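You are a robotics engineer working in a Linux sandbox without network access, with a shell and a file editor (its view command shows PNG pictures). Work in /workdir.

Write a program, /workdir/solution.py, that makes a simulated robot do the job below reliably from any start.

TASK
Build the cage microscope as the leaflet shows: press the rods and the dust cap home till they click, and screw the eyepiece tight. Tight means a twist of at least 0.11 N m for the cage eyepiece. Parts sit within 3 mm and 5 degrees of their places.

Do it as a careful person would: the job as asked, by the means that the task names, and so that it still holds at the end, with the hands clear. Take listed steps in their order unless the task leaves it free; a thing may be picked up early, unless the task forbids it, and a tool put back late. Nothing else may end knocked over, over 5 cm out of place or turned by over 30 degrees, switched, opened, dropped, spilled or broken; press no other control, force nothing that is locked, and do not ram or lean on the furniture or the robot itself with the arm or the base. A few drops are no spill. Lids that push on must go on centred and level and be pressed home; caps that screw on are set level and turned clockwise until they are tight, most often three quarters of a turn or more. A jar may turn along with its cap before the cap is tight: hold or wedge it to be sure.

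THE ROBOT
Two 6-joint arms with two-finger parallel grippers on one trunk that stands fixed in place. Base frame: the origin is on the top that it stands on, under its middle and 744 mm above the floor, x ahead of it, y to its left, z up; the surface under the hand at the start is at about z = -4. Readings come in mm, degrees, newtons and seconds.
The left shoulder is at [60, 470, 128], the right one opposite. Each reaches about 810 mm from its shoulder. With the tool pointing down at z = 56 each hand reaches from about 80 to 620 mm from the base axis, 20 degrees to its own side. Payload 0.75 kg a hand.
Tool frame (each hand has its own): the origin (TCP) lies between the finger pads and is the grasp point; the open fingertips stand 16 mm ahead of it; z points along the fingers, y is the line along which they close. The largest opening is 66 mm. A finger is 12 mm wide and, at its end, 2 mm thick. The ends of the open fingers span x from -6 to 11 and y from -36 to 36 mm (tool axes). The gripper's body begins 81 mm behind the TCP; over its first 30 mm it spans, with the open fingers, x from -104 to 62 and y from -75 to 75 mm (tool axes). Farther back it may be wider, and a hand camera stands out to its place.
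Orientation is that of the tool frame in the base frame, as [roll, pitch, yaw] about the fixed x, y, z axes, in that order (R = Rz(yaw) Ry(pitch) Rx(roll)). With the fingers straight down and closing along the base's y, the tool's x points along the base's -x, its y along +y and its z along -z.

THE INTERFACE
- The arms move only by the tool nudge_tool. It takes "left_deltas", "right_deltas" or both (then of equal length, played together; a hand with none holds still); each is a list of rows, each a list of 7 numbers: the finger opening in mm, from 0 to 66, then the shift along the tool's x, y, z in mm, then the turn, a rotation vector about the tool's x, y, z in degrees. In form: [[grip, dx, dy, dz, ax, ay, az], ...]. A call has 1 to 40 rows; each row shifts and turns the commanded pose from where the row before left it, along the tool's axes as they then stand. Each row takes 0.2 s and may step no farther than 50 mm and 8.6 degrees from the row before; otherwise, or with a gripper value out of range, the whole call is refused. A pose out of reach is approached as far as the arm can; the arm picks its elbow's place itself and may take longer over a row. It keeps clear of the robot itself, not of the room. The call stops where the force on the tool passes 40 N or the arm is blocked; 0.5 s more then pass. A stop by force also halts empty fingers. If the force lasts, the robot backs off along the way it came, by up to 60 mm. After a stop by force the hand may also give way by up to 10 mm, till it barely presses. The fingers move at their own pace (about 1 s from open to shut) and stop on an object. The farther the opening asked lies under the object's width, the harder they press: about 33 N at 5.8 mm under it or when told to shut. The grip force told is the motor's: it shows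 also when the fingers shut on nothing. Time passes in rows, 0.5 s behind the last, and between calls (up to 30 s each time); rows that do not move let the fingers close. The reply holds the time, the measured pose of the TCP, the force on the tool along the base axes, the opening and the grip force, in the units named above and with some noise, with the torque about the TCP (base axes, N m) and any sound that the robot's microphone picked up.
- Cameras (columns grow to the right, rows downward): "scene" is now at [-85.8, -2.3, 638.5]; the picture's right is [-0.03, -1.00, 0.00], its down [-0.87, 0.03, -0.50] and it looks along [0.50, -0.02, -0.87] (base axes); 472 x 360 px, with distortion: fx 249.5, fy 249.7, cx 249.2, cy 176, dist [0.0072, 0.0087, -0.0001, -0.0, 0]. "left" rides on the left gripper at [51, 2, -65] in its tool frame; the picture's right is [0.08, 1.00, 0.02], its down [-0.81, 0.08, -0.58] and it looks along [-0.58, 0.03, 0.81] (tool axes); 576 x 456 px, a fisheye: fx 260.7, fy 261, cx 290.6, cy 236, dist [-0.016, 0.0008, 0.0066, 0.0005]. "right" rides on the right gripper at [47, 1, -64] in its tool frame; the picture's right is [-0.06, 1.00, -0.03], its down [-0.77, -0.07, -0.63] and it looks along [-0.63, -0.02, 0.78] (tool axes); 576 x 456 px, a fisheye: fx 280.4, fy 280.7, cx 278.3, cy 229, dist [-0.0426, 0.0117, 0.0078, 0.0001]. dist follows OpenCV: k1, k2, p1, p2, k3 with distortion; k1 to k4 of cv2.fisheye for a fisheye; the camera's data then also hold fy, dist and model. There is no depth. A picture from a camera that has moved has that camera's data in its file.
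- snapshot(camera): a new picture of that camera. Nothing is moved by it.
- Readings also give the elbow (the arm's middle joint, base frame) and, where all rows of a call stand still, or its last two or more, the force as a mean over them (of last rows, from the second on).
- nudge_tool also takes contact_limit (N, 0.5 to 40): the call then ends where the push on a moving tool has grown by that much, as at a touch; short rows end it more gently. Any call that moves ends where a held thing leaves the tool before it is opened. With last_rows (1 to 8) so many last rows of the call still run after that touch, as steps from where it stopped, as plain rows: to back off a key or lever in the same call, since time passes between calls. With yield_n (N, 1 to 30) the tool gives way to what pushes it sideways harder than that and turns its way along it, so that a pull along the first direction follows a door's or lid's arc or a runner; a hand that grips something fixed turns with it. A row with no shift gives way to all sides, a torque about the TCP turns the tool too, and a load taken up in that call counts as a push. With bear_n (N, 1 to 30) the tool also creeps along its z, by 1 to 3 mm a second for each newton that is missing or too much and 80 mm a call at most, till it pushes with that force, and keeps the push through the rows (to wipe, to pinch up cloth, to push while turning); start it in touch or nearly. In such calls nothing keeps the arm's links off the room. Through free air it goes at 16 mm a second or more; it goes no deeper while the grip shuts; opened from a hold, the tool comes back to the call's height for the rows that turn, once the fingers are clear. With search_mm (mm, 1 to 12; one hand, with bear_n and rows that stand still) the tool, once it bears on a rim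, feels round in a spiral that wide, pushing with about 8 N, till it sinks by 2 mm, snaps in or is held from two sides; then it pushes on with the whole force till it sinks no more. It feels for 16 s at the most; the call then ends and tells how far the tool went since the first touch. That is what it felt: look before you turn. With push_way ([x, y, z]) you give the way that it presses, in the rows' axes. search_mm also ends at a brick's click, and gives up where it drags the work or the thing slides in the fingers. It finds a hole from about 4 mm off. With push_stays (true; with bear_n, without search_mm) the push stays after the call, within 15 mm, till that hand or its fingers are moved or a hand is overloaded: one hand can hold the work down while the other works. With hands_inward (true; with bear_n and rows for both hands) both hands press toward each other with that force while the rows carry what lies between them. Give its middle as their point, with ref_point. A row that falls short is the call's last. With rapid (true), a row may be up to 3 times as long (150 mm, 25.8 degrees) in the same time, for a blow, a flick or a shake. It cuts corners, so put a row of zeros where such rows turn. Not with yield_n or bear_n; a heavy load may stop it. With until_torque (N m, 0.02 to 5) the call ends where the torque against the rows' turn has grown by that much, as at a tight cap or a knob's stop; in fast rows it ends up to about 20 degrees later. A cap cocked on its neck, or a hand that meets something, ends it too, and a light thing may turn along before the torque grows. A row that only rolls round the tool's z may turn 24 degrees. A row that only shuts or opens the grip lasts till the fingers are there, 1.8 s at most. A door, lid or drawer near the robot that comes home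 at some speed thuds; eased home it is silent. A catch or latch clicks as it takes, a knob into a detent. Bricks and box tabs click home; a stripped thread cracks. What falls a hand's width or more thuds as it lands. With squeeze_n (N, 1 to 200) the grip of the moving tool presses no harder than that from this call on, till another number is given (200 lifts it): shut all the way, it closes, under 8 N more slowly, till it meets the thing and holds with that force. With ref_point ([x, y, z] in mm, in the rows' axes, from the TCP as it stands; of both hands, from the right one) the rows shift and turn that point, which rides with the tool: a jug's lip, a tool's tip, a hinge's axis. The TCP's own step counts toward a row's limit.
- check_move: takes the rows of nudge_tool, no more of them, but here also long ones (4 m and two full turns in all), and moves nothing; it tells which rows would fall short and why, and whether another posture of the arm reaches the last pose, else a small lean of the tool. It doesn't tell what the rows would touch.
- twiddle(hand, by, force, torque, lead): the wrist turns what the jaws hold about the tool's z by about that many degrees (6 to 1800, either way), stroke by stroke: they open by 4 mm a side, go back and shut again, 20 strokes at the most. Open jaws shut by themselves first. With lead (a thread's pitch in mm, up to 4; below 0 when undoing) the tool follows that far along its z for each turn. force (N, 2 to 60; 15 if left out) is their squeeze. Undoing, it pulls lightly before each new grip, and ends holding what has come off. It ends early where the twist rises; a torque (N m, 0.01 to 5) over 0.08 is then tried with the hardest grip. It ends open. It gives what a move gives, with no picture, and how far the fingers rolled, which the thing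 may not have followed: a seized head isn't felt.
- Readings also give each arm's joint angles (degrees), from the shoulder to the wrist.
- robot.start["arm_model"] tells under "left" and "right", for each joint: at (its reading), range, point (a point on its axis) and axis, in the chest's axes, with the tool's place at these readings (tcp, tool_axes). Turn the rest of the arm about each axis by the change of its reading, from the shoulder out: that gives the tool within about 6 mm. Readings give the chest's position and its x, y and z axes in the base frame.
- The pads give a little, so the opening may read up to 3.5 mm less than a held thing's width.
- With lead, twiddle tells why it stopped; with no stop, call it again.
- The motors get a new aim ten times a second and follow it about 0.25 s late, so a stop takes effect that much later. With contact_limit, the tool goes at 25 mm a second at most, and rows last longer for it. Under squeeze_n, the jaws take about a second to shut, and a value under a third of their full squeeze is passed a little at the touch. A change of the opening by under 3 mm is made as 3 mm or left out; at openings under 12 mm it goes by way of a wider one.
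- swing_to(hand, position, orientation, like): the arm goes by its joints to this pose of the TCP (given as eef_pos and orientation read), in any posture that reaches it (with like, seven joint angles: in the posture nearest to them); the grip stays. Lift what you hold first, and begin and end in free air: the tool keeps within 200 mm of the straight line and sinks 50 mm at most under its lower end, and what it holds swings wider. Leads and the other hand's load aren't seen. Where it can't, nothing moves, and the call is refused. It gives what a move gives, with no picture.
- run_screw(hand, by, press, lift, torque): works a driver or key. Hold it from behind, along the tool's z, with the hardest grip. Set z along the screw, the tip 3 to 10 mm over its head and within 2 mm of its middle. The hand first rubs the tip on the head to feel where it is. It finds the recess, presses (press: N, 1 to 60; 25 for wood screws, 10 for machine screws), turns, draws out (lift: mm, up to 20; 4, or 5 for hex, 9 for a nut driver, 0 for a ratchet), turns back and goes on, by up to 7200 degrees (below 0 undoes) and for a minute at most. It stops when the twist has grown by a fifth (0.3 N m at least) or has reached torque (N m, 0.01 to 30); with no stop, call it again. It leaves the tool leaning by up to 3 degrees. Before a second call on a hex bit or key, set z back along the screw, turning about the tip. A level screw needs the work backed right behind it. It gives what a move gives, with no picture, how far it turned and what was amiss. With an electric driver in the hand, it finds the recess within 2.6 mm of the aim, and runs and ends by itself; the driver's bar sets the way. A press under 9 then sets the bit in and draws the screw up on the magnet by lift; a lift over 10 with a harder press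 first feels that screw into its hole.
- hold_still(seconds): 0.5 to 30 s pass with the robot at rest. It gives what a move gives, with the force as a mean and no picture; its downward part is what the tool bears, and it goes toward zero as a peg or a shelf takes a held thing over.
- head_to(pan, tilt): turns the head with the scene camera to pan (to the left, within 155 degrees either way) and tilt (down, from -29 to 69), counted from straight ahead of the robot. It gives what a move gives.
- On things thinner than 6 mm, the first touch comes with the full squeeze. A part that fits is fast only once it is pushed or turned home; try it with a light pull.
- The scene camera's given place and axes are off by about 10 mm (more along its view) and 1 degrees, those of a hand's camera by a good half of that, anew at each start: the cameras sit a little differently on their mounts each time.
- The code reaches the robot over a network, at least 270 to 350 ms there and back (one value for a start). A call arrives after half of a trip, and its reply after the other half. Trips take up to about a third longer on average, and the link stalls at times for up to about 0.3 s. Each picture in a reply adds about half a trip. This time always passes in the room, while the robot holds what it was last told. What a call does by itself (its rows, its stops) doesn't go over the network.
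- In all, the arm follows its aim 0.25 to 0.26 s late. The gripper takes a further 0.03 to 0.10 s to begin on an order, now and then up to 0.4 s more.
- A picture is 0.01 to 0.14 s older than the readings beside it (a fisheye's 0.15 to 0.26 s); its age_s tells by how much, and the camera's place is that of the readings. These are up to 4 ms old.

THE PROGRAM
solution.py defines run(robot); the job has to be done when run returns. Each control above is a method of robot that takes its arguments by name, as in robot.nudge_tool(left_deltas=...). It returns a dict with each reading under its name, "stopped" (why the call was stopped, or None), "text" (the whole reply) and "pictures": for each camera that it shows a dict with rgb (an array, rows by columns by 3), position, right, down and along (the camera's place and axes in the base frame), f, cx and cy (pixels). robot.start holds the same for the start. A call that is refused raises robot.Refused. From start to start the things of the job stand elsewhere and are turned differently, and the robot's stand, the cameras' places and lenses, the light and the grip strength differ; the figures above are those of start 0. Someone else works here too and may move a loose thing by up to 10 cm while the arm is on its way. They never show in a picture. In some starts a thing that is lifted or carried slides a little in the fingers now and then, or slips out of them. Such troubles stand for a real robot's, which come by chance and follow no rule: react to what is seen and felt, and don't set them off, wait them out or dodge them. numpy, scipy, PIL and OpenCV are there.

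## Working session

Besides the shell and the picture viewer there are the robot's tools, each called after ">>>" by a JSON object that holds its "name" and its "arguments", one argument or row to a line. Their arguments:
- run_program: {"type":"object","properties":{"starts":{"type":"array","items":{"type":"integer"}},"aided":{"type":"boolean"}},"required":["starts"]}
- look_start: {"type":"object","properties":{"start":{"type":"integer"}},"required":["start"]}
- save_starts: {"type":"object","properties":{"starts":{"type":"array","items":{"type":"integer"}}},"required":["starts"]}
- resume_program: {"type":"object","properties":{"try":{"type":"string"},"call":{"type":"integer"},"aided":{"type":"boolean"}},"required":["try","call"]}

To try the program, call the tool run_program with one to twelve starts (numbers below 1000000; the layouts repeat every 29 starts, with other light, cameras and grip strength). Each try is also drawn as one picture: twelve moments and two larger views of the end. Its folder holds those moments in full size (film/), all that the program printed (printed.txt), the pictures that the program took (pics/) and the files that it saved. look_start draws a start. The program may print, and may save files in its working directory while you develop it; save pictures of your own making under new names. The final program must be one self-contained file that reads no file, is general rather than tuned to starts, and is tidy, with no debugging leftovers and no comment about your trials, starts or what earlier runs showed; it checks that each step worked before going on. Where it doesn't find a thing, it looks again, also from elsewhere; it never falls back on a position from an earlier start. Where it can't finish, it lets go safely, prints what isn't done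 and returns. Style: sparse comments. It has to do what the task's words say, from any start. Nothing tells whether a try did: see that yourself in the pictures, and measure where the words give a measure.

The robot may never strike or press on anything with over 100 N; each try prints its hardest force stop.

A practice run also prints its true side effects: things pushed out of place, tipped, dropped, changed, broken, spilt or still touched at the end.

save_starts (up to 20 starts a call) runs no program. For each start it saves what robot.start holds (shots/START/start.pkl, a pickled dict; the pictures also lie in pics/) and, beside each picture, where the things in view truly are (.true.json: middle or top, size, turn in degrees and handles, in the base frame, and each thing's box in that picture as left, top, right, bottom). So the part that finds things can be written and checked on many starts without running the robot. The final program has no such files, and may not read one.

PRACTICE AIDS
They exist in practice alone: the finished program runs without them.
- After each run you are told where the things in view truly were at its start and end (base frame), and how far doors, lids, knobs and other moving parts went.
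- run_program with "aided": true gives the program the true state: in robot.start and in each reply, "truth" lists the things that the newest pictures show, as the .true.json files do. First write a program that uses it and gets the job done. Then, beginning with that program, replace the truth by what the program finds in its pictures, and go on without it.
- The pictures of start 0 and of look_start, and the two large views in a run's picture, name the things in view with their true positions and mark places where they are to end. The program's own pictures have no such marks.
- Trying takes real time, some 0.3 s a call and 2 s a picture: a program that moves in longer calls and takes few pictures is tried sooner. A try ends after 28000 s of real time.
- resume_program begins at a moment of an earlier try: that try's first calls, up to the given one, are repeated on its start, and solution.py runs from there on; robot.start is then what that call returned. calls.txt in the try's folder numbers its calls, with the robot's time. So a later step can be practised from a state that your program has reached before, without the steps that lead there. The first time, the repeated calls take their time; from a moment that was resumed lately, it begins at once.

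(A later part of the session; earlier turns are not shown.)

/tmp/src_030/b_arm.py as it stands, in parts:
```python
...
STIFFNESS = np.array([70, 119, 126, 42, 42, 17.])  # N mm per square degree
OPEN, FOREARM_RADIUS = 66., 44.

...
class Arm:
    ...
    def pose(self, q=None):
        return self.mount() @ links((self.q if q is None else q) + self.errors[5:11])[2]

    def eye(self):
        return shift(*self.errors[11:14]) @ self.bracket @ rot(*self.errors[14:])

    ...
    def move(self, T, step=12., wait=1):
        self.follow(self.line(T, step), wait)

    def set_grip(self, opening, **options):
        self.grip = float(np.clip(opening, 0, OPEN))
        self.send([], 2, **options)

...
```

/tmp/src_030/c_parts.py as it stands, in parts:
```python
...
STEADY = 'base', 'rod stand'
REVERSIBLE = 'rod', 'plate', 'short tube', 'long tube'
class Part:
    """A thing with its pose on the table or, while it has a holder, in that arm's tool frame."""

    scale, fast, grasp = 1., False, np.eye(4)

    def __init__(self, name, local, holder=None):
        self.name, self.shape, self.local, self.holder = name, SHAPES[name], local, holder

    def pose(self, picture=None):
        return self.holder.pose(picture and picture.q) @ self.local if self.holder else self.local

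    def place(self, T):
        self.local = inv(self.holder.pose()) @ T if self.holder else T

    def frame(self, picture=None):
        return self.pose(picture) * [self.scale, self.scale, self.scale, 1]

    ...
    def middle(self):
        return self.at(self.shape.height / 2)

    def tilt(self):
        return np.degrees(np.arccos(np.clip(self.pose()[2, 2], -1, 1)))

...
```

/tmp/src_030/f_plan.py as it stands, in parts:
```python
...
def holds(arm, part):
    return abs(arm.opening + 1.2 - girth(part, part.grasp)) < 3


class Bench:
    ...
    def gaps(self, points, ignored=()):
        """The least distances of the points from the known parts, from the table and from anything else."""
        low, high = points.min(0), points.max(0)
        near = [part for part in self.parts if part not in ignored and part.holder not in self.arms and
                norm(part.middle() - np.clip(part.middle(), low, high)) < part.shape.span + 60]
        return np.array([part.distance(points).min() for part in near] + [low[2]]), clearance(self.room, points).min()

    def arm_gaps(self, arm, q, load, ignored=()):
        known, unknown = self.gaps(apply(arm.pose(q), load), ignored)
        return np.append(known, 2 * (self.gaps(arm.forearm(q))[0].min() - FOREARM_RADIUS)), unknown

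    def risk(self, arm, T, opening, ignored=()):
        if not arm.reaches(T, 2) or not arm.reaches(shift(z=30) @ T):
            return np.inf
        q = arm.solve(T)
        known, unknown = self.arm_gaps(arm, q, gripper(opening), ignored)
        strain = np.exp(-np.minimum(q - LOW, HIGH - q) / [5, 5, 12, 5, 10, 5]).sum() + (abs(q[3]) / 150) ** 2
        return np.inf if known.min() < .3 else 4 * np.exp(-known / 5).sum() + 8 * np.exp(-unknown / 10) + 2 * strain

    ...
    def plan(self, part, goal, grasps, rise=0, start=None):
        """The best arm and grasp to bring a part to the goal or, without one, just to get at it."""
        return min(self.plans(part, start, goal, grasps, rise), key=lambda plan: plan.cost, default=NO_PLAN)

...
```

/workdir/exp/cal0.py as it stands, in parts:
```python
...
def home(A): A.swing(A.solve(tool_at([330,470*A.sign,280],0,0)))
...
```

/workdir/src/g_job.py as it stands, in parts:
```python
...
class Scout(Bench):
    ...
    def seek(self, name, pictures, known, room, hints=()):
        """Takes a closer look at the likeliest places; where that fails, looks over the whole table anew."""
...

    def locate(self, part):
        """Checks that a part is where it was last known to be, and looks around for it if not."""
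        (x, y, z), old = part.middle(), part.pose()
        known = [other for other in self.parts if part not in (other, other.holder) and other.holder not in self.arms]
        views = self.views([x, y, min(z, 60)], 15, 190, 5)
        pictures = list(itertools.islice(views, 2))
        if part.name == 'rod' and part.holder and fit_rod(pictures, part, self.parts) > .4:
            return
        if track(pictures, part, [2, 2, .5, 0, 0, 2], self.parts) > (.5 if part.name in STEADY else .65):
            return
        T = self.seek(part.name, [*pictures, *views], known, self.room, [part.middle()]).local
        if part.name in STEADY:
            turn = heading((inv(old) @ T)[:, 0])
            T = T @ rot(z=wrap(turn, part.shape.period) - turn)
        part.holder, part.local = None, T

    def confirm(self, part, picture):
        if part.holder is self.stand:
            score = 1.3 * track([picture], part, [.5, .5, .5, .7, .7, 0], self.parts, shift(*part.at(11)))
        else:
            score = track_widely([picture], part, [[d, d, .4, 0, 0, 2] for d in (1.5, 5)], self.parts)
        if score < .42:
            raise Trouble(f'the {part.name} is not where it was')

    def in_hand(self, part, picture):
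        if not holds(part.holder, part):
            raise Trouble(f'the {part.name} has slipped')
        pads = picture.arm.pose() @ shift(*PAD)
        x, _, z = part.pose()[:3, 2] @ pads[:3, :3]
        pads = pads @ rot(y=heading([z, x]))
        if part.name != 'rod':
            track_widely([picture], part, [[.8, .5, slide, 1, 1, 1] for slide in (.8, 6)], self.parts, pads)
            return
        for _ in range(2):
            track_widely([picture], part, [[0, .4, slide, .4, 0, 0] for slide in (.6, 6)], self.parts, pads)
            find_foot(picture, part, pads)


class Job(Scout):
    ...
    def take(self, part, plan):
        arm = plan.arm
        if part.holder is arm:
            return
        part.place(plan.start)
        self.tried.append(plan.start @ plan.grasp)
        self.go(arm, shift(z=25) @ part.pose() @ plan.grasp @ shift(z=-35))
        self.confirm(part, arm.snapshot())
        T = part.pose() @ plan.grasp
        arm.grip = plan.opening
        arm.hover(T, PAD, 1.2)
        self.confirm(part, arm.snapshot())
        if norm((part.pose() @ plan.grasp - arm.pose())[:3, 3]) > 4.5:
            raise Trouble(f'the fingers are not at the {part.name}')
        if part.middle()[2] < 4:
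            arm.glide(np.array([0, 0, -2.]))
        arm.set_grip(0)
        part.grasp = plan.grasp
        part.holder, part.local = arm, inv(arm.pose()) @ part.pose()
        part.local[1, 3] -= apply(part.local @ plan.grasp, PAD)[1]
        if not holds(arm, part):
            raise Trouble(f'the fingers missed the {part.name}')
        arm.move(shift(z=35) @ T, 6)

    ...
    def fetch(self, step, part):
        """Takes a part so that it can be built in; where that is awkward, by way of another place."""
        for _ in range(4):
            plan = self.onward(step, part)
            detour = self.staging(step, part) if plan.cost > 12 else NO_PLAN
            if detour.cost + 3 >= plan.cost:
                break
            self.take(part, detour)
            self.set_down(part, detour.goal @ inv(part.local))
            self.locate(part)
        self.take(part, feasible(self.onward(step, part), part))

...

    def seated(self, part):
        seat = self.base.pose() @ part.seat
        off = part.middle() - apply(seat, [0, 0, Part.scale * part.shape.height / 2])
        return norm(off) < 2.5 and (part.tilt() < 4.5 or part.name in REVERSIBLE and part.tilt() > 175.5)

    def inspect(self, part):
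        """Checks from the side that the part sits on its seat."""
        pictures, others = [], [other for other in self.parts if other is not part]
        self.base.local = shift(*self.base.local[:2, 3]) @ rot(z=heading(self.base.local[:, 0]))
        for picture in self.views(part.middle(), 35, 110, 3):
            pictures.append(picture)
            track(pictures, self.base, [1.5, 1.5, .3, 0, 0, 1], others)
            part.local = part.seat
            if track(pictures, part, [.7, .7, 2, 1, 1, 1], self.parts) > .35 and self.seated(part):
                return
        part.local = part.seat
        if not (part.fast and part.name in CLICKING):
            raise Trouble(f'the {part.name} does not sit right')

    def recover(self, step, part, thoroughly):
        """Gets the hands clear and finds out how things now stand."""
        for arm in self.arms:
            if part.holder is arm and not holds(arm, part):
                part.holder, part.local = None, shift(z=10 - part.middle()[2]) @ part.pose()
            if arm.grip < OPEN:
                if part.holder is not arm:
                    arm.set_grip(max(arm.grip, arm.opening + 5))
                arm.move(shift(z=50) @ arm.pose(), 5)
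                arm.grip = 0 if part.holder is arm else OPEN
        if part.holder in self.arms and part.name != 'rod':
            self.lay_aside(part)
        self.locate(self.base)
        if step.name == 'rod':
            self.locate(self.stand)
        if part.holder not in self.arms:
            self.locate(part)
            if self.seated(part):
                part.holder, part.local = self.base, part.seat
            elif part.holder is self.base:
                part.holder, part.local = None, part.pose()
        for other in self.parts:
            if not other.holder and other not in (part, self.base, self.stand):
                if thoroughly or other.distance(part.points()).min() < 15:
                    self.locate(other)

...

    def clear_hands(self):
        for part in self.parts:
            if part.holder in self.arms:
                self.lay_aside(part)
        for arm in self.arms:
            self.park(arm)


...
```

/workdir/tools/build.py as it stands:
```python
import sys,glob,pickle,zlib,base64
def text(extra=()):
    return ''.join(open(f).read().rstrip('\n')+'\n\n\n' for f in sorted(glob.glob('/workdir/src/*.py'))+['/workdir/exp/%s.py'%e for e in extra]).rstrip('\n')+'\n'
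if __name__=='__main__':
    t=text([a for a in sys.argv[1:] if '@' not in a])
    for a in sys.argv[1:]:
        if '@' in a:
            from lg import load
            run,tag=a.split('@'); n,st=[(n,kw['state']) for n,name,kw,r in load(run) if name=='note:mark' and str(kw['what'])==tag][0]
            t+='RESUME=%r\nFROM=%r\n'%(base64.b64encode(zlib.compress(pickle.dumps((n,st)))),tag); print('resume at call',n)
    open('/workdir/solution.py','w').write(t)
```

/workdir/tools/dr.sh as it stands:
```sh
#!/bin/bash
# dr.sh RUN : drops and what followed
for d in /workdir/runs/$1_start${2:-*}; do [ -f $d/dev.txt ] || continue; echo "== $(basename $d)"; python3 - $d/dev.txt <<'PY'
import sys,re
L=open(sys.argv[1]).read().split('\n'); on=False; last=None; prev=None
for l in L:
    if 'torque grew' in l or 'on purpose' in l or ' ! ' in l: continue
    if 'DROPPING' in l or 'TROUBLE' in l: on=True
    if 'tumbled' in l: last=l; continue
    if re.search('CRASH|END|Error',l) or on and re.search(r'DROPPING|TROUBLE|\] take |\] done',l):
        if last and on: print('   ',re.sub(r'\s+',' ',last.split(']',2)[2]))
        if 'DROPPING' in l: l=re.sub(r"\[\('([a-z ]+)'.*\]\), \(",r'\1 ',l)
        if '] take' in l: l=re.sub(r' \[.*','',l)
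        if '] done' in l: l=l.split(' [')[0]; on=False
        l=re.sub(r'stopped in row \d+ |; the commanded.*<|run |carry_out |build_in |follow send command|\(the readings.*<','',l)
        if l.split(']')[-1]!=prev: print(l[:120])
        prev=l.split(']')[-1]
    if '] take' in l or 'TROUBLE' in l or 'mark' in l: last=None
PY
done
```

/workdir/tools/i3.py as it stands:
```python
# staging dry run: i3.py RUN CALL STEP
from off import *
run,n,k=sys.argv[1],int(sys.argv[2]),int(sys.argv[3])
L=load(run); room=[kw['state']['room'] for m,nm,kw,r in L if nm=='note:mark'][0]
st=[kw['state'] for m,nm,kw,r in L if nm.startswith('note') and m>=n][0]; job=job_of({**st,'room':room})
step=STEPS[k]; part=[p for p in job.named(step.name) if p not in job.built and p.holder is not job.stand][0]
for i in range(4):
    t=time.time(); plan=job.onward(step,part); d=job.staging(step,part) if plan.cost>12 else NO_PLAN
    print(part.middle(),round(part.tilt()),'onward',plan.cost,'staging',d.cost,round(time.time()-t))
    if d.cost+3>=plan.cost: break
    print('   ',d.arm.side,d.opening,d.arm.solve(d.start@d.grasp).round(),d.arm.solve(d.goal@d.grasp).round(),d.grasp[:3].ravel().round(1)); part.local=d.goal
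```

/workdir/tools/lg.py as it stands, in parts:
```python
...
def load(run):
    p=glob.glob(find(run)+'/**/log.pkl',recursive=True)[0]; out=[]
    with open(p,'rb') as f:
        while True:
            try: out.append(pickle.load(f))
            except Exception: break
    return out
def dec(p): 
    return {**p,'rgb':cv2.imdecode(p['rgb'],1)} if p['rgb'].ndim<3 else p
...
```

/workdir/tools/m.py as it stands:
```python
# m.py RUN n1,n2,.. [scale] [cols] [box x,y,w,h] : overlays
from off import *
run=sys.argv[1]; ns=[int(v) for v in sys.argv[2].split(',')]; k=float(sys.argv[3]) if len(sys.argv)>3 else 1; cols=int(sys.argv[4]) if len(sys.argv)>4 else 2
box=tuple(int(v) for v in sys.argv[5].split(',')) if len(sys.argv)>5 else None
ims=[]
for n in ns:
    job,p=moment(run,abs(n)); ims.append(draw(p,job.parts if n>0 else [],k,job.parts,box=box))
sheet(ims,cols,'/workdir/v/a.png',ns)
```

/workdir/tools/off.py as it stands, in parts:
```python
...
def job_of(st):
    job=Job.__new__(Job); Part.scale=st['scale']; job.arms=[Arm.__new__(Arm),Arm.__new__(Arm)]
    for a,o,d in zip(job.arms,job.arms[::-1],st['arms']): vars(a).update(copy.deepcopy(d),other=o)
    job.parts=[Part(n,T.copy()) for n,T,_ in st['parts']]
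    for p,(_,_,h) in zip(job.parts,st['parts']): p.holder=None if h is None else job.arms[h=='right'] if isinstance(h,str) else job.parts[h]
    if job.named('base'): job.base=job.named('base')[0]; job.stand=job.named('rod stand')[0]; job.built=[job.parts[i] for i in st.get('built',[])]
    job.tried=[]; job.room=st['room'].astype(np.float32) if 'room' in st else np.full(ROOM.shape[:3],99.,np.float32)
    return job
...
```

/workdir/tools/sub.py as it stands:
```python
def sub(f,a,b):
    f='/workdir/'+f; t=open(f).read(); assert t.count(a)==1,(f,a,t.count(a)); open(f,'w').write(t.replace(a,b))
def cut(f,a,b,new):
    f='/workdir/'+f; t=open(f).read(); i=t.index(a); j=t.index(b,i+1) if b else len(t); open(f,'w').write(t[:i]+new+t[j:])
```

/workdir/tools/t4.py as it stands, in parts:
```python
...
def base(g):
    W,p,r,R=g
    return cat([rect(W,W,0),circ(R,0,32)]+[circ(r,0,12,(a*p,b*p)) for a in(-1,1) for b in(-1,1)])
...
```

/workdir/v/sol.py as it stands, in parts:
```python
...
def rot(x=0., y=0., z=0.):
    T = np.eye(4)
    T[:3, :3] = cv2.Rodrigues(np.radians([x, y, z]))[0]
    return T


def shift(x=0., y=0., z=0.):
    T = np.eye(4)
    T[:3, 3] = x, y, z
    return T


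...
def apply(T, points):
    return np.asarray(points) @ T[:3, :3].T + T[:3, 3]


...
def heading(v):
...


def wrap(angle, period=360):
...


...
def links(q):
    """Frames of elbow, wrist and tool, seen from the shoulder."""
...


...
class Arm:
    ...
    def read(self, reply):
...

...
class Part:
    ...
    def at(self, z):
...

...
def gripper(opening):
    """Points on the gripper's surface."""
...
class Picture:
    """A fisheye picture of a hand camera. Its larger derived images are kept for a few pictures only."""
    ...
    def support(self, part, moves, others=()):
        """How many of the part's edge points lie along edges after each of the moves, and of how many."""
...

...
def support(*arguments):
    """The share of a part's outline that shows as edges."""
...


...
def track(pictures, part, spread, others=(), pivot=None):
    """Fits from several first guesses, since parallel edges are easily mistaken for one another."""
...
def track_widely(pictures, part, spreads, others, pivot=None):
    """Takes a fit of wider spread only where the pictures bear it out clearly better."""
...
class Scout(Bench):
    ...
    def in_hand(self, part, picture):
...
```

```bash
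cd /workdir/tools && for s in 57 65 46 48; do bash dr.sh 031 $s | grep -v "\] take\|cpu"; done; sed -i "s/if p not in job.built\]\[0\]/if p not in job.built and p.holder is not job.stand][0]/" i3.py; python3 i3.py ../runs/031_start53 209 1 & python3 i3.py ../runs/031_start40 426 1; wait
```

```text
== 031_start57
[212] DROPPING rod [408.0, 322.0, 119.0], -94.0, 1))]
[338] done rod
[428] DROPPING plate [463.0, 324.0, 198.0], 178.0, 0))]
[506] done plate
[568] DROPPING short tube [359.0, 290.0, 158.0], 23.0, 1))]
[643] done short tube
[751] DROPPING objective [314.0, -152.0, 54.0], 90.0, 18))]
[843] done objective
== 031_start65
[368] DROPPING target cell [324.0, 225.0, 68.0], -13.0, 4))]
[522] done target cell
[828] DROPPING eyepiece [277.0, -103.0, 210.0], -83.0, 72))]
[956] done eyepiece
[977] DROPPING dust cap [300.0, 19.0, 190.0], -149.0, 0))]
[1116] done dust cap
== 031_start46
[91] DROPPING lamp [244.0, -36.0, 96.0], 122.0, 0))]
[236] done lamp
[318] DROPPING rod [269.0, 47.0, 113.0], -78.0, 2))]
[429] done rod
[606] DROPPING target cell [332.0, 71.0, 70.0], 57.0, 66))]
[730] done target cell
[921] DROPPING head plate [156.0, -325.0, 50.0], 141.0, 0))]
[1011] done head plate
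== 031_start48
[490] DROPPING plate [297.0, -394.0, 63.0], 142.0, 10))]
[571] done plate
[584] DROPPING objective [45.0, -108.0, 54.0], 119.0, 0))]
[679] done objective
[811] DROPPING eyepiece [197.0, -307.0, 157.0], -56.0, 90))]
[956] done eyepiece
[425.25  71.44   0.09] 91 onward inf staging inf 4
[129.38  69.76   2.19] 90 onward inf staging inf 5
```

```bash
cd /workdir && awk -F'[][]' '$2>=285 && $2<=520' runs/031_start40/dev.txt | cut -c1-150 | sed 's/  */ /g' | head -70
```

```text
[289] fit objective 0.83 [ 1.27 1.42 -0.24] [0. 0. 0.]
[289] take rod left cost 11.21 lean -106 [-47. 22. 104. -7. 69. -14.] [-71. 23. 102. -20. 62. -62.] to [198. 70. 3.]
[293] fit rod 0.62 [-1.28 -4.79 -0.19] [-0. -0. -2.88]
[293] fit rod 0.66 [-8.23 -1.22 -0.02] [-0. -0. -3.79]
[298] hover [0.43 0.62 0.26] [-0.04 0.19 0.04] 5
[299] fit rod 0.66 [-1.84 -0.15 -0.24] [-0. -0. -1.93]
[299] fit rod 0.68 [ 0.59 -0.21 -0.26] [ 0. -0. -0.62]
[302] ! nudge_tool {'stopped': 'stopped in row 7 (left hand): the held thing left the tool; the commanded pose is now the measured one', 'stopped i
[302] TROUBLE stopped in row 7 (left hand): the held thing left the tool; the commanded pose is now the measured o < move follow send command
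[315] fit base 0.89 [ 0.03 0.07 -0.07] [0. 0. 0.01]
[327] fit rod stand 0.61 [0.23 0.14 0.45] [0. 0. 0.06]
[337] fit rod 0.59 [-1.64 3.83 -0.21] [ 0. 0. -0.27]
[354] tumbled rod [351, 337, 354, 344] 0.29 [335. 430. 36.] 78 cpu 192
[354] tumbled rod [337, 351, 344, 333] 0.31 [317. 437. 16.] 83 cpu 194
[354] tumbled rod [354, 351, 333, 337] 0.65 [277. 201. 3.] 90 cpu 196
[354] tumbled rod [351, 333, 354, 337] 0.64 [276. 200. 3.] 90 cpu 198
[354] tumbled rod [337, 344, 333, 351] 0.68 [278. 200. 3.] 90 cpu 200
[369] tumbled rod [359, 364, 369] 0.54 [290. 193. 3.] 90 cpu 204
[384] tumbled rod [374, 379, 384] 0.58 [276. 201. 3.] 90 cpu 209
[392] fit objective 0.85 [-0.05 0.11 -0.57] [0. 0. 0.]
[392] take rod left cost 11.51 lean 90 [-48. 17. 111. -2. 53. -15.] [-74. 21. 103. -2. 56. -74.] to [62. 70. 3.]
[397] fit rod 0.71 [-0.96 0.33 -0.08] [ 0. -0. 0.26]
[397] fit rod 0.7 [ 0.94 -0.91 -0.03] [ 0. -0. 0.26]
[402] hover [-0.64 -0.23 -0.11] [-0.1 0.11 -0.17] 5
[403] fit rod 0.76 [ 1.7 -3.04 -0.14] [-0. -0. 1.13]
[403] fit rod 0.74 [10.12 -8.44 -0.32] [-0. 0. 1.16]
[406] opening 5.0 width 6.36
[425] fit rod 0.69 [-0.68 -1.72 -0.82] [ 0. -0. 1.08]
[425] TROUBLE the rod cannot be reached < carry_out build_in fetch feasible
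[434] fit base 0.87 [ 0.12 -0.23 0.14] [0. 0. 0.05]
[443] fit rod stand 0.62 [-0.18 -0.23 -0.07] [0. 0. 0.04]
[453] fit rod 0.69 [ 2.18 0.73 -1.99] [ 0. -0. -2.38]
[462] fit short tube 0.9 [-0.18 0.36 0.62] [ 0. 0. -0.]
[476] fit long tube 0.92 [-0.2 0.19 0.87] [0. 0. 0.]
[486] fit head plate 0.84 [0.23 0.03 0.07] [ 0. 0. -0.]
[495] fit plate 0.86 [ 0.06 -0.48 -0.5 ] [0. 0. 0.2]
[505] fit plate 0.88 [0.21 0.08 0.01] [ 0. 0. -0.]
[518] fit dust cap 0.87 [ 0.12 -0.05 0.5 ] [0. 0. 0.]
```

```bash
cd /workdir && awk -F'[][]' '$2>=1178' runs/031_start54/dev.txt | grep "take\|hover\|! " | cut -c1-220 | sed 's/  */ /g' | head -12; awk -F'[][]' '$2>=228 && $2<=670' runs/031_start55/dev.txt | grep -v "tumbled" | cut -c1-170 | sed 's/  */ /g' | head -40;  awk -F'[][]' '$2>=1454' runs/031_start55/dev.txt | grep "mark\|take" | cut -c1-120
```

```text
[1190] hover [-2.81 9.12 34.96] [ 0.4 -0.2 -0.1] 10
[1191] TROUBLE the fingers are not at the eyepiece < carry_out build_in fetch take
[1247] take eyepiece right cost 9.69 lean -45 [105. 2. 147. -23. 72. 161.] [42. 43. 75. 51. 63. 74.] to [370. 0. 0.]
[1261] hover [-3.97 8.99 36.66] [ 0.19 -0.01 -1.49] 10
[1262] TROUBLE the fingers are not at the eyepiece < carry_out build_in fetch take
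[1316] take eyepiece right cost 10.72 lean 45 [105. 4. 146. -23. 72. -18.] [ 42. 43. 74. 51. 64. -105.] to [370. 0. 0.]
[1331] hover [-5.08 9.06 41.94] [ 1.46 -1.6 -2.96] 10
[1332] TROUBLE the fingers are not at the eyepiece < carry_out build_in fetch take
[1397] take eyepiece right cost 11.19 lean -45 [105. 2. 147. -23. 72. 161.] [42. 43. 75. 51. 63. 74.] to [370. 0. 0.]
[1415] hover [-2.88 7.97 38.69] [-0.42 0.37 -0.26] 10
[1416] TROUBLE the fingers are not at the eyepiece < carry_out build_in fetch take
[1469] take eyepiece right cost 12.23 lean 45 [106. 4. 146. -23. 72. -19.] [ 42. 43. 74. 51. 64. -105.] to [370. 0. 0.]
[231] take lamp left cost 17.4 lean -135 [-51. 34. 93. -44. 79. 133.] [-90. 23. 119. 85. 33. 81.] to [153. 13. 12.]
[239] fit lamp 0.86 [-0.06 -1.16 -0.08] [-0. -0. -0.]
[239] fit lamp 0.86 [-0.08 -1.16 -0.09] [ 0. 0. -0.]
[254] hover [-0.05 -0.28 0.62] [0.44 0.03 0.4 ] 15
[255] fit lamp 0.83 [ 0.19 -0.15 0.26] [0. 0. 0.]
[255] fit lamp 0.83 [ 0.19 -0.14 0.26] [0. 0. 0.]
[257] opening 23.4 width 24.91
[281] fit lamp 0.74 [ 1.8 1.29 -0.68] [-0. 0. -0.17]
[281] take lamp right cost 8.4 lean 42 [ 61. 25. 115. 73. 40. 58.] [ 47. 38. 81. 44. 62. -103.] to [323. -0. 11.]
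[288] fit lamp 0.81 [-0.43 0.7 -0.05] [-0. 0. 0.44]
[288] fit lamp 0.81 [-0.46 0.72 -0.11] [-0. -0. 0.52]
[293] hover [-0.26 -0.51 -0.93] [-0.14 -0.04 -0.16] 5
[294] fit lamp 0.8 [ 0.15 -0.69 -0.39] [0. 0. 0.1]
[294] fit lamp 0.8 [ 0.14 -0.7 -0.39] [0. 0. 0.11]
[296] opening 23.4 width 24.91
[302] fit base 0.92 [ 0.09 0.55 -0.75] [0.16 0.12 0.04]
[302] fit lamp held 0.44 [-1.83 2.21 -0.9 ] [3.47 3.24 0.02]
[302] fit lamp held 0.5 [ 0.51 -1.12 6.03] [-1.82 -0.7 -0.01]
[312] hover [-0.3 0.59 5.55] [ 0.75 -0.05 0.59] 10
[313] sink lamp [ 3.39 1.86 31.66] ([316.0, 8.0, 32.0], 161.0, 11) [-4.8 -7.1 18.7]
[314] move lamp [ 0.67 -1.96 39.21] ([319.0, 5.0, 39.0], 161.0, 9) [-0.5 -0.8 -3.9]
[315] fit base 0.91 [-0.23 0.63 -0.77] [0.25 0.24 0.09]
[315] fit lamp held 0.54 [ 0.99 -1.46 -0.21] [-1.09 -2.17 -0.04]
[315] fit lamp held 0.55 [ 1.1 -1.6 -0.16] [-1.23 -2.19 -0.04]
[325] hover [-1.28 -0.13 4.68] [0.51 0.37 0.03] 10
[326] sink lamp [ 2.47 2.26 31.19] ([315.0, 8.0, 32.0], 161.0, 10) [-5.1 -7.8 17.7]
[327] move lamp [ 0.22 0.47 41.41] ([316.0, 6.0, 42.0], 160.0, 8) [-0.3 -0.6 -3.5]
[328] fit base 0.91 [ 0.05 0.61 -0.77] [ 0.26 0.15 -0.01]
[328] fit lamp held 0.6 [ 0.84 -1. -0.18] [1.11 0.78 0.03]
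[328] fit lamp held 0.61 [-2.22 -1.39 -0.42] [ 0.34 2.76 -0.34]
[338] hover [0.82 1.17 4.56] [ 0.58 -0.08 -0.29] 10
[339] sink lamp [ 3.06 -0.24 30.51] ([317.0, 9.0, 31.0], 160.0, 4) [ 1.1 -0.5 14.8]
[340] move lamp [-1.12 0.56 40.47] ([315.0, 5.0, 41.0], 160.0, 3) [ 0.1 -0.5 -4.1]
[341] fit base 0.92 [-0.1 0.39 -0.83] [ 0.18 0.14 -0.04]
[341] fit lamp held 0.62 [-2.33 -1.71 0.23] [-1.51 3.37 -0.52]
[341] fit lamp held 0.61 [ 1.32 -1.52 0.7 ] [-0.48 -2.32 -0.07]
[351] hover [1.3 1.48 4.46] [ 0.22 -0.27 0.1 ] 10
[352] sink lamp [ 6.11 -1.95 30.92] ([321.0, 13.0, 31.0], 160.0, 5) [-1.4 -4.7 11.9]
[353] move lamp [-1.01 -0.25 42.68] ([318.0, 7.0, 43.0], 161.0, 3) [ 6.2 5.6 -2. ]
[354] fit base 0.92 [ 0. 0.52 -0.81] [ 0.2 0.16 -0.03]
[1454] ==== mark 9 real 3584 cpu 520
[1454] take objective right cost 7.76 lean 54 [  63.   33.  102.   43.   81. -141.] [  44.   35.   81.   55.   69. -108.
[1508] ==== mark 10 real 3667 cpu 531
[1508] take long tube left cost 7.78 lean 54 [ -53.   39.   87.   76.   32. -100.] [-42.  44.  59. -55.  92. 109.] to [3
[1557] ==== mark 11 real 3758 cpu 542
[1557] take head plate right cost 5.5 lean 0 [ 32.   9. 124.  -4.  46.  18.] [ 62.  41.  48.  -4.  91. -20.] to [322.  -
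[1643] ==== mark 12 real 3895 cpu 554
[1643] take eyepiece right cost 7.44 lean -53 [  35.   51.   58.   36.   81. -134.] [44. 31. 77. 52. 73. 79.] to [323.  
[1785] ==== mark 13 real 4275 cpu 569
[1785] take dust cap left cost 4.13 lean 15 [ -77.    5.  131.   10.   57. -144.] [-60.  26.  65.  -1.  75.  -6.] to [32
```

```bash
cd /workdir/tools && cat h1.py h7.py; python3 m.py ../runs/031_start55 294,302,315 1.6 3 140,110,300,260; cat > i4.py <<'E'
from off import *
for run in sys.argv[1:]:
    job=None; res=[]
    for n,name,kw,r in load(run):
        if name.startswith('note') and 'state' in kw and kw['state']['parts']: job=job_of(kw['state'])
        elif job and 'left_eef_pos' in r:
            for a in job.arms:
                a.read(r); P=apply(links(a.q)[2],gripper(round(a.opening))); d=norm(P[:,:2],axis=1); i=d.argmin()
                res.append((round(d[i]),n,a.side,round(P[i,2]),a.q.round().tolist(),'short' in r['text']))
    res.sort(); print(run[-11:],res[0], [x[1] for x in res if x[-1]][:6])
E
python3 i4.py ../runs/031_start54 ../runs/030_start{77,81,75} ../runs/031_start48; python3 - <<'E'
from lg import load
for n,name,kw,r in load('../runs/031_start54'):
    if n in(1256,1258,) and 'text' in r: print(n,r['text'][:900])
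E
```

```text
# h1.py RUN from to name : calls with the true place of the named things
from off import *
run,a,b,name=sys.argv[1],int(sys.argv[2]),int(sys.argv[3]),sys.argv[4]
for n,nm,kw,r in load(run):
    if a<=n<=b and 'left_opening' in r:
        h=kw.get('hand') or ('left' if 'left_deltas' in kw else 'right')
        print(n,nm[:5],len(kw.get(h+'_deltas',[])),r['time_s'],h[0],r[h+'_opening'],r[h+'_eef_pos'],r[h+'_contact_force'],[(t['centre'],t['tilt']) for t in sorted(r.get('truth',[]),key=lambda t:norm(np.subtract(t['centre'],r[h+'_eef_pos']))) if name in t['name']][:int(sys.argv[5]) if len(sys.argv)>5 else 1])
# benchmark of in_hand: plain and after a made-up slide
from off import *
import collections
C=pickle.load(open('/workdir/v/looks.pkl','rb')); rng=np.random.default_rng(1); res=collections.defaultdict(list); bad=collections.defaultdict(list)
for run,n,k,st,cam,pic in C[int(sys.argv[1])::int(sys.argv[2])]:
    job=job_of(st); arm=job.arms[cam=='right']; p=Picture(arm,dec(pic)); part=[q for q in job.parts if q.holder is arm][0]
    if len(sys.argv)>3 and part.name not in sys.argv[3:]: continue
    L0,f0=part.local,part.at(0); T0=part.pose()
    try: s=job.in_hand(part,p)
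    except Trouble: continue
    f1,T1=part.at(0),part.pose(); a=norm(turn_of(T1@inv(T0))[:2])
    if norm(f1-f0)>2.5 or a>3: print(run,n,k,part.name,round(s,2),f1-f0,round(a,1))
    pads=arm.pose()@shift(*PAD); part.place(shift(z=rng.uniform(4,8)*rng.choice([1,1,-1]))@motion(pads,[rng.normal(),0,rng.normal(),0,rng.normal()*3,0])@T1); job.in_hand(part,p)
    if norm(part.at(0)-f1)>1.5: bad[part.name].append((run[-7:],n,*(part.at(0)-f1).round().astype(int).tolist()))
    res[part.name].append(norm(part.at(0)-f1)<1.2 and norm(turn_of(T1@inv(part.pose()))[:2])<2)
print({k:f'{sum(v)}/{len(v)}' for k,v in res.items()})
for k,v in bad.items(): print(k,v[:6])
031_start54 (1, 1228, 'right', 137, [91.0, -67.0, 137.0, -7.0, 97.0, 27.0], False) [1413, 1188, 1259, 1482, 1548, 1329]
030_start77 (105, 76, 'right', 192, [37.0, -36.0, 147.0, 11.0, 57.0, -48.0], False) []
030_start81 (152, 527, 'right', -15, [100.0, -5.0, 140.0, -11.0, 56.0, 144.0], False) []
030_start75 (116, 727, 'right', 161, [82.0, -27.0, 123.0, -15.0, 95.0, 125.0], False) []
031_start48 (99, 843, 'right', 185, [78.0, -37.0, 127.0, -16.0, 86.0, 79.0], False) []
1256 time_s: 2936.0
left_eef_pos: [329.2, 470.4, 273.5]
left_orientation: [179.3, -0.8, 177.7]
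left_contact_force: [1.1, 0.4, 0.9]
left_wrist_torque: [0.03, 0.0, 0.03]
left_opening: 66.0
left_gripper_force: 0.1
left_joint angles: [0.5, -15.9, 0.0, 98.2, -0.7, 98.6, -1.9]
left_elbow: [34.9, 470.0, 433.0]
right_eef_pos: [94.6, -335.3, 61.9]
right_orientation: [-178.3, 43.7, 137.1]
right_contact_force: [-0.8, 0.6, 2.0]
right_wrist_torque: [-0.1, 0.04, -0.01]
right_opening: 46.0
right_gripper_force: 0.1
right_joint angles: [105.0, -3.3, 0.0, 141.8, -20.2, 81.7, 158.9]
right_elbow: [49.0, -429.0, 430.9]
right joints allow a turn about the tool's z of: [0.0, -30.0]
chest position: [-0.0, 0.0, 127.9]
chest axes: [[1.0, 0.0, 0.0], [0.0, 1.0, 0.0], [0.0, 0.0, 1.0]]
head pan, tilt: [-6.2, 66.5]
1258 time_s: 2939.1
left_eef_pos: [329.2, 470.4, 273.5]
left_orientation: [179.3, -0.8, 177.7]
left_contact_force: [1.1, 0.2, 0.5]
left_wrist_torque: [0.04, -0.01, 0.03]
left_opening: 66.0
left_gripper_force: 0.0
left_joint angles: [0.5, -15.9, 0.0, 98.2, -0.7, 98.6, -1.9]
left_elbow: [34.9, 470.0, 433.0]
right_eef_pos: [89.8, -317.9, 134.4]
right_orientation: [-177.8, 44.2, 137.2]
right_contact_force: [0.6, -0.3, 0.6]
right_wrist_torque: [0.05, 0.06, -0.05]
right_opening: 46.0
right_gripper_force: 0.2
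right_joint angles: [104.9, -10.3, 0.0, 131.7, -20.1, 98.4, 152.8]
right_elbow: [59.1, -465.0, 433.9]
chest position: [-0.0, 0.0, 127.9]
chest axes: [[1.0, 0.0, 0.0], [0.0, 1.0, 0.0], [0.0, 0.0, 1.0]]
head pan, tilt: [-6.2, 66.5]
```

View /workdir/v/a.png

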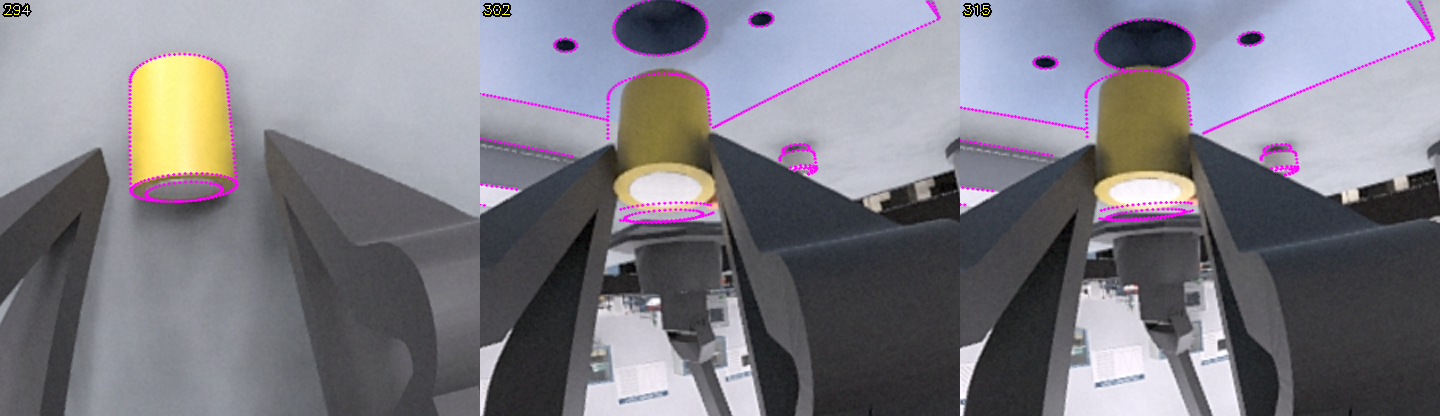

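```bash
cd /workdir/tools && cat > i4.py <<'E'
from off import *
import re
for run in sys.argv[1:]:
    job=None; res=[]
    for n,name,kw,r in load(run):
        if name.startswith('note') and 'state' in kw and kw['state']['parts']: job=job_of(kw['state'])
        elif job and 'left_eef_pos' in r:
            for a in job.arms:
                a.read(r); P=apply(links(a.q)[2],gripper(round(a.opening))); d=np.hypot(norm(P[:,:2],axis=1),np.maximum(P[:,2],0)); i=d.argmin()
                res.append((round(d[i]),n,a.side,P[i].round().tolist(),a.q.round().tolist()))
            s=re.findall(r'.*short.*',r['text'])
            if s and 'tube' not in s[0]: print('   ',n,s[0][:150],min(res[-2:]))
    res.sort(); print(run[-11:],res[0])
E
python3 i4.py ../runs/031_start54 ../runs/030_start{77,81,75,73} ../runs/031_start{48,55,44,65} | cut -c1-290
```

```text
    1177 right hand out of reach, approached as far as the arm can: row 26 (row 26: the arm would meet the robot's body; short by 6.0 mm and 2.0 degrees) (112, 1177, 'right', [14.0, 111.0, -60.0], [108.0, -4.0, 139.0, -20.0, 84.0, -21.0])
    1181 right hand out of reach, approached as far as the arm can: row 1 (row 1: the arm would meet the robot's body; short by 10.0 mm and 1.0 degrees) (118, 1181, 'right', [-17.0, 116.0, -1.0], [108.0, -4.0, 139.0, -20.0, 84.0, -21.0])
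    1183 right hand out of reach, approached as far as the arm can: row 8 (row 8: the arm would meet the robot's body; short by 3.0 mm and 0.0 degrees) (109, 1183, 'right', [-10.0, 109.0, -16.0], [107.0, -2.0, 142.0, -21.0, 80.0, -21.0])
    1188 right hand out of reach, approached as far as the arm can: row 27 (row 27: the arm would meet the robot's body; short by 3.0 mm and 0.0 degrees) (105, 1188, 'right', [-2.0, 105.0, -10.0], [105.0, -3.0, 143.0, -22.0, 81.0, -22.0])
    1194 right hand out of reach, approached as far as the arm can: row 3 (row 3: joint 5 at its end (1 is at the shoulder); short by 16.0 mm and 1.0 degrees) (214, 1194, 'right', [10.0, 153.0, 149.0], [103.0, -14.0, 103.0, -24.0, 125.0, -43.0])
    1248 right hand out of reach, approached as far as the arm can: row 8 (row 8: the arm would meet the robot's body; short by 4.0 mm and 5.0 degrees) (111, 1248, 'right', [11.0, 111.0, -58.0], [105.0, -5.0, 138.0, -18.0, 87.0, 158.0])
    1252 right hand out of reach, approached as far as the arm can: row 1 (row 1: the arm would meet the robot's body; short by 10.0 mm and 1.0 degrees) (119, 1252, 'right', [3.0, 119.0, -34.0], [105.0, -5.0, 139.0, -19.0, 86.0, 158.0])
    1254 right hand out of reach, approached as far as the arm can: row 10 (row 10: the arm would meet the robot's body; short by 3.0 mm and 0.0 degrees) (110, 1254, 'right', [-6.0, 110.0, -22.0], [105.0, -3.0, 142.0, -20.0, 82.0, 159.0])
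    1259 right hand out of reach, approached as far as the arm can: row 28 (row 28: the arm would meet the robot's body; short by 3.0 mm and 0.0 degrees) (106, 1259, 'right', [1.0, 106.0, -18.0], [104.0, -5.0, 143.0, -22.0, 82.0, 157.0])
    1265 right hand out of reach, approached as far as the arm can: row 2 (row 2: joint 5 at its end (1 is at the shoulder); short by 9.0 mm and 0.0 degrees) (201, 1265, 'right', [8.0, 148.0, 136.0], [105.0, -15.0, 106.0, -26.0, 125.0, 140.0])
    1318 right hand out of reach, approached as far as the arm can: row 6 (row 6: the arm would meet the robot's body; short by 1.0 mm and 4.0 degrees) (110, 1318, 'right', [9.0, 110.0, -63.0], [107.0, -3.0, 139.0, -19.0, 85.0, -9.0])
    1322 right hand out of reach, approached as far as the arm can: row 1 (row 1: the arm would meet the robot's body; short by 11.0 mm and 3.0 degrees) (118, 1322, 'right', [17.0, 116.0, -63.0], [107.0, -3.0, 139.0, -19.0, 85.0, -10.0])
    1324 right hand out of reach, approached as far as the arm can: row 8 (row 8: the arm would meet the robot's body; short by 3.0 mm and 1.0 degrees) (110, 1324, 'right', [-16.0, 109.0, -19.0], [106.0, -1.0, 142.0, -20.0, 81.0, -14.0])
    1329 right hand out of reach, approached as far as the arm can: row 19 (row 19: the arm would meet the robot's body; short by 3.0 mm and 0.0 degrees) (107, 1329, 'right', [-7.0, 107.0, -8.0], [106.0, -3.0, 142.0, -21.0, 82.0, -19.0])
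    1335 right hand out of reach, approached as far as the arm can: row 2 (row 2: joint 5 at its end (1 is at the shoulder); short by 25.0 mm and 2.0 degrees) (202, 1335, 'right', [5.0, 147.0, 138.0], [105.0, -15.0, 106.0, -24.0, 125.0, -31.0])
    1402 right hand out of reach, approached as far as the arm can: row 36 (row 36: the arm would meet the robot's body; short by 5.0 mm and 3.0 degrees) (109, 1402, 'right', [2.0, 109.0, -30.0], [105.0, -5.0, 139.0, -20.0, 86.0, 153.0])
    1406 right hand out of reach, approached as far as the arm can: row 1 (row 1: the arm would meet the robot's body; short by 12.0 mm and 1.0 degrees) (117, 1406, 'right', [-7.0, 117.0, -3.0], [105.0, -5.0, 139.0, -20.0, 86.0, 154.0])
    1408 right hand out of reach, approached as far as the arm can: row 9 (row 9: the arm would meet the robot's body; short by 4.0 mm and 0.0 degrees) (109, 1408, 'right', [-3.0, 109.0, -21.0], [105.0, -3.0, 142.0, -21.0, 82.0, 156.0])
    1413 right hand out of reach, approached as far as the arm can: row 26 (row 26: the arm would meet the robot's body; short by 3.0 mm and 0.0 degrees) (104, 1413, 'right', [2.0, 104.0, -17.0], [104.0, -5.0, 143.0, -22.0, 82.0, 156.0])
    1419 right hand out of reach, approached as far as the arm can: row 3 (row 3: joint 5 at its end (1 is at the shoulder); short by 38.0 mm and 2.0 degrees) (209, 1419, 'right', [13.0, 150.0, 145.0], [102.0, -15.0, 104.0, -26.0, 125.0, 131.0])
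    1471 right hand out of reach, approached as far as the arm can: row 6 (row 6: the arm would meet the robot's body; short by 1.0 mm and 4.0 degrees) (110, 1471, 'right', [8.0, 109.0, -63.0], [107.0, -3.0, 139.0, -19.0, 86.0, -9.0])
    1475 right hand out of reach, approached as far as the arm can: row 1 (row 1: the arm would meet the robot's body; short by 11.0 mm and 3.0 degrees) (117, 1475, 'right', [16.0, 116.0, -63.0], [107.0, -3.0, 139.0, -19.0, 85.0, -9.0])
    1477 right hand out of reach, approached as far as the arm can: row 8 (row 8: the arm would meet the robot's body; short by 3.0 mm and 1.0 degrees) (111, 1477, 'right', [-17.0, 110.0, -19.0], [106.0, -2.0, 142.0, -20.0, 81.0, -13.0])
    1482 right hand out of reach, approached as far as the arm can: row 21 (row 21: the arm would meet the robot's body; short by 3.0 mm and 0.0 degrees) (106, 1482, 'right', [-9.0, 106.0, -6.0], [106.0, -4.0, 142.0, -21.0, 83.0, -19.0])
    1488 right hand out of reach, approached as far as the arm can: row 2 (row 2: joint 5 at its end (1 is at the shoulder); short by 19.0 mm and 1.0 degrees) (202, 1488, 'right', [1.0, 148.0, 137.0], [105.0, -14.0, 106.0, -24.0, 125.0, -29.0])
    1537 right hand out of reach, approached as far as the arm can: row 8 (row 8: the arm would meet the robot's body; short by 4.0 mm and 4.0 degrees) (111, 1537, 'right', [12.0, 110.0, -58.0], [105.0, -5.0, 139.0, -19.0, 86.0, 158.0])
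    1541 right hand out of reach, approached as far as the arm can: row 1 (row 1: the arm would meet the robot's body; short by 11.0 mm and 1.0 degrees) (119, 1541, 'right', [3.0, 119.0, -33.0], [105.0, -5.0, 139.0, -19.0, 86.0, 158.0])
    1543 right hand out of reach, approached as far as the arm can: row 9 (row 9: the arm would meet the robot's body; short by 3.0 mm and 0.0 degrees) (110, 1543, 'right', [-8.0, 110.0, -21.0], [105.0, -3.0, 142.0, -20.0, 82.0, 159.0])
    1548 right hand out of reach, approached as far as the arm can: row 30 (row 30: the arm would meet the robot's body; short by 3.0 mm and 0.0 degrees) (106, 1548, 'right', [0.0, 106.0, -15.0], [105.0, -5.0, 143.0, -21.0, 83.0, 157.0])
031_start54 (100, 1297, 'right', [51.0, 53.0, 67.0], [90.0, -68.0, 137.0, -7.0, 97.0, 25.0])
030_start77 (116, 318, 'right', [103.0, 55.0, -15.0], [32.0, -5.0, 145.0, -24.0, 64.0, 152.0])
030_start81 (152, 527, 'right', [-39.0, 147.0, -15.0], [100.0, -5.0, 140.0, -11.0, 56.0, 144.0])
030_start75 (140, 704, 'right', [92.0, 106.0, -20.0], [54.0, -6.0, 141.0, -1.0, 63.0, 5.0])
030_start73 (199, 331, 'right', [114.0, 164.0, -34.0], [35.0, 18.0, 131.0, 49.0, 72.0, -151.0])
031_start48 (129, 80, 'right', [95.0, 82.0, 28.0], [65.0, -36.0, 147.0, -14.0, 58.0, 51.0])
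031_start55 (193, 1794, 'left', [104.0, -163.0, 14.0], [-77.0, 4.0, 131.0, 10.0, 58.0, -144.0])
031_start44 (140, 1149, 'left', [135.0, -38.0, -19.0], [-8.0, -7.0, 133.0, -17.0, 87.0, 158.0])
031_start65 (240, 436, 'left', [194.0, -82.0, 117.0], [-24.0, -23.0, 120.0, -7.0, 71.0, 34.0])
```

```bash
cd /workdir/tools && cat > /tmp/ed.py <<'E'
from sub import *
sub('src/b_arm.py',"OPEN, FOREARM_RADIUS = 66., 44.","OPEN, FOREARM_RADIUS, PEDESTAL_RADIUS = 66., 44., 105.")
cut('src/f_plan.py',"    def arm_gaps(","    def risk(",'''    def arm_gaps(self, arm, q, load, ignored=()):
        """The same for a hand, along with the room around the forearm and before the arm's own pedestal."""
        points = apply(arm.pose(q), load)
        known, unknown = self.gaps(points, ignored)
        forearm = self.gaps(arm.forearm(q))[0].min() - FOREARM_RADIUS
        pedestal = norm(np.maximum(points - arm.shoulder, [-np.inf, -np.inf, 0]), axis=1).min() - PEDESTAL_RADIUS
        return np.append(known, 2 * min(forearm, pedestal)), unknown

''')
sub('src/c_parts.py',"    scale, fast, grasp = 1., False, np.eye(4)","    scale, fast, tipped, grasp = 1., False, False, np.eye(4)")
sub('src/c_parts.py',"    def frame(self, picture=None):",'''    def ground(self):
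        """Puts it level with the table if it seems to rest there."""
        lowest = self.points()[:, 2].min()
        self.place(shift(z=-lowest * (lowest < 2)) @ self.pose())

    def frame(self, picture=None):''')
sub('src/g_job.py',"    def locate(self, part):","    def locate(self, part, hints=()):")
cut('src/g_job.py',"        if track(pictures, part, [2, 2, .5, 0, 0, 2]","    def confirm(",'''        if track(pictures, part, [2, 2, .5, 0, 0, 2], self.parts) < (.5 if part.name in STEADY else .65):
            T = self.seek(part.name, [*pictures, *views], known, self.room, [part.middle(), *hints]).local
            if part.name in STEADY:
                turn = heading((inv(old) @ T)[:, 0])
                T = T @ rot(z=wrap(turn, part.shape.period) - turn)
            part.holder, part.local = None, T
        part.ground()

''')
sub('src/g_job.py',"""            track_widely([picture], part, [[.8, .5, slide, 1, 1, 1] for slide in (.8, 6)], self.parts, pads)
""","""            slides = [(.8, .8), (.8, 6)] + [(6, 2)] * part.tipped
            track_widely([picture], part, [[out, .5, down, 1, 1, 1] for out, down in slides], self.parts, pads)
""")
sub('src/g_job.py',"        part.grasp = plan.grasp\n","        part.grasp, part.tipped = plan.grasp, bool(part.tilt() > 30)\n")
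cut('src/g_job.py',"    def recover(","        if part.holder in self.arms and part.name != 'rod':",'''    def withdraw(self):
        """Lifts the hands out of the work, opened unless they hold a part properly."""
        for arm in self.arms:
            for part in self.parts:
                if part.holder is arm and not holds(arm, part):
                    part.holder, part.local = None, shift(z=10 - part.middle()[2]) @ part.pose()
            if arm.grip < OPEN:
                empty = all(part.holder is not arm for part in self.parts)
                if empty:
                    arm.set_grip(max(arm.grip, arm.opening + 5))
                arm.move(shift(z=50) @ arm.pose(), 5)
                arm.grip = OPEN if empty else 0

    def recover(self, step, part, thoroughly):
        """Gets the hands clear and finds out how things now stand."""
        self.withdraw()
''')
sub('src/g_job.py',"""            self.locate(part)
            if self.seated(part):""","""            self.locate(part, [self.home(part)])
            if self.seated(part):""")
cut('src/g_job.py',"    def seated(","    def inspect(",'''    def home(self, part):
        return apply(self.base.pose() @ part.seat, [0, 0, Part.scale * part.shape.height / 2])

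    def seated(self, part):
        upright = part.tilt() < 4.5 or part.name in REVERSIBLE and part.tilt() > 175.5
        return upright and norm(part.middle() - self.home(part)) < 2.5

''')
sub('src/g_job.py',"""    def clear_hands(self):
""","""    def clear_hands(self):
        self.withdraw()
""")
E
python3 - < /tmp/ed.py; grep -n "home = \|- home" ../src/g_job.py; cat h6.py | head -20; ls h*.py
```

```text
307:        home = self.base.middle()
311:                by = min(ways[norm(self.base.middle() + ways - home, axis=1) < 45], key=cost)
# cache of first in-hand looks
from off import *
import glob,off
out=[]
for run in sorted(glob.glob('/workdir/runs/02[78]_start*')):
    L=load(run); prev=None; k=0; first=None
    for i,(m,nm,kw,r) in enumerate(L):
        if nm=='note:snap':
            w=kw['what']
            k=k+1 if w=='look' and prev=='look' else 0 if prev=='take' else 9
            if w=='look' and k<2 and L[i+1][1]=='snapshot':
                cam=L[i+1][2]['camera']; st=kw['state']
                if k==0: first=st
                j=[q for q,p in enumerate(st['parts']) if p[2]==cam][0]; st['parts'][j]=first['parts'][j]
                if k==0 or L[i-1][1]=='nudge_tool' and m-m0<5: out.append((run[-11:],m+1,k,st,cam,L[i+1][3]['pictures'][cam]))
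                m0=m
            prev=w
pickle.dump(out,open('/workdir/v/looks.pkl','wb')); print(len(out))
h1.py
h10.py
h11.py
h12.py
h13.py
h2.py
h3.py
h4.py
h5.py
h6.py
h7.py
h8.py
h9.py
```

```bash
cd /workdir/tools && sed -i "s|glob.glob('/workdir/runs/02\[78\]_start\*')|glob.glob('/workdir/runs/02[78]_start*')+glob.glob('/workdir/runs/030_start*')|" h6.py && python3 h6.py && cat > i5.py <<'E'
from off import *
C=pickle.load(open('/workdir/v/looks.pkl','rb')); rng=np.random.default_rng(1)
for run,n,k,st,cam,pic in C:
    job=job_of(st); arm=job.arms[cam=='right']; part=[q for q in job.parts if q.holder is arm][0]
    if part.name!='eyepiece': continue
    p=Picture(arm,dec(pic)); L0=part.local; f0=part.at(0)
    job.in_hand(part,p); f1=part.at(0); L1=part.local; s1=support([p],part,job.parts)[0]
    part.local=L0; part.tipped=True; job.in_hand(part,p); f2=part.at(0); s2=support([p],part,job.parts)[0]
    d=arm.pose()[:3,2]*[1,1,0]; d/=norm(d); part.local=L1; part.place(shift(*-d*rng.uniform(4,9))@part.pose()); job.in_hand(part,p); f3=part.at(0)
    print(run[-7:],n,k,'lean',round(np.degrees(np.arcsin(arm.pose()[2,0]))),f'{norm(f1-f0):.1f} {s1:.2f} | {norm(f2-f1):.1f} {s2:.2f} | {norm(f3-f1):.1f}')
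E
python3 i5.py | paste - - 
```

```text
566
start26 613 0 lean 0 0.4 0.70 | 0.0 0.70 | 6.5	start28 661 0 lean -61 0.2 0.59 | 0.0 0.59 | 1.1
_start1 745 0 lean 53 0.5 0.89 | 0.0 0.89 | 0.0	start10 707 0 lean 61 0.3 0.82 | 0.0 0.82 | 0.0
start12 814 0 lean 45 1.1 0.79 | 0.0 0.79 | 1.1	start16 667 0 lean 53 0.4 0.84 | 0.0 0.84 | 0.0
_start2 886 0 lean 61 0.7 0.85 | 0.0 0.85 | 0.0	start21 793 0 lean 53 0.2 0.88 | 0.0 0.88 | 0.0
_start4 759 0 lean 61 0.6 0.76 | 0.0 0.76 | 0.0	_start5 672 0 lean 0 0.3 0.64 | 0.0 0.64 | 0.1
_start6 618 0 lean -45 0.6 0.51 | 0.0 0.51 | 0.0	_start8 625 0 lean -44 0.6 0.62 | 0.0 0.62 | 0.2
_start9 757 0 lean -14 0.4 0.79 | 0.0 0.79 | 0.0	start58 676 0 lean 53 0.4 0.83 | 0.0 0.83 | 0.0
start61 680 0 lean 61 0.7 0.89 | 0.0 0.89 | 0.0	start69 658 0 lean 61 0.9 0.83 | 0.0 0.83 | 0.0
start71 614 0 lean -45 1.2 0.67 | 0.0 0.67 | 0.2	start73 653 0 lean 44 0.6 0.79 | 0.0 0.79 | 0.2
start75 784 0 lean -45 0.6 0.64 | 0.0 0.64 | 0.1	start77 667 0 lean -61 0.9 0.55 | 0.0 0.55 | 1.3
start80 666 0 lean -44 0.9 0.65 | 0.0 0.65 | 0.1	start81 712 0 lean 45 0.4 0.82 | 0.0 0.82 | 0.0
start82 749 0 lean -44 0.3 0.68 | 0.0 0.68 | 0.0	start83 744 0 lean 53 0.3 0.83 | 0.0 0.83 | 0.0
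start85 725 0 lean -45 0.5 0.62 | 0.0 0.62 | 0.0	
```

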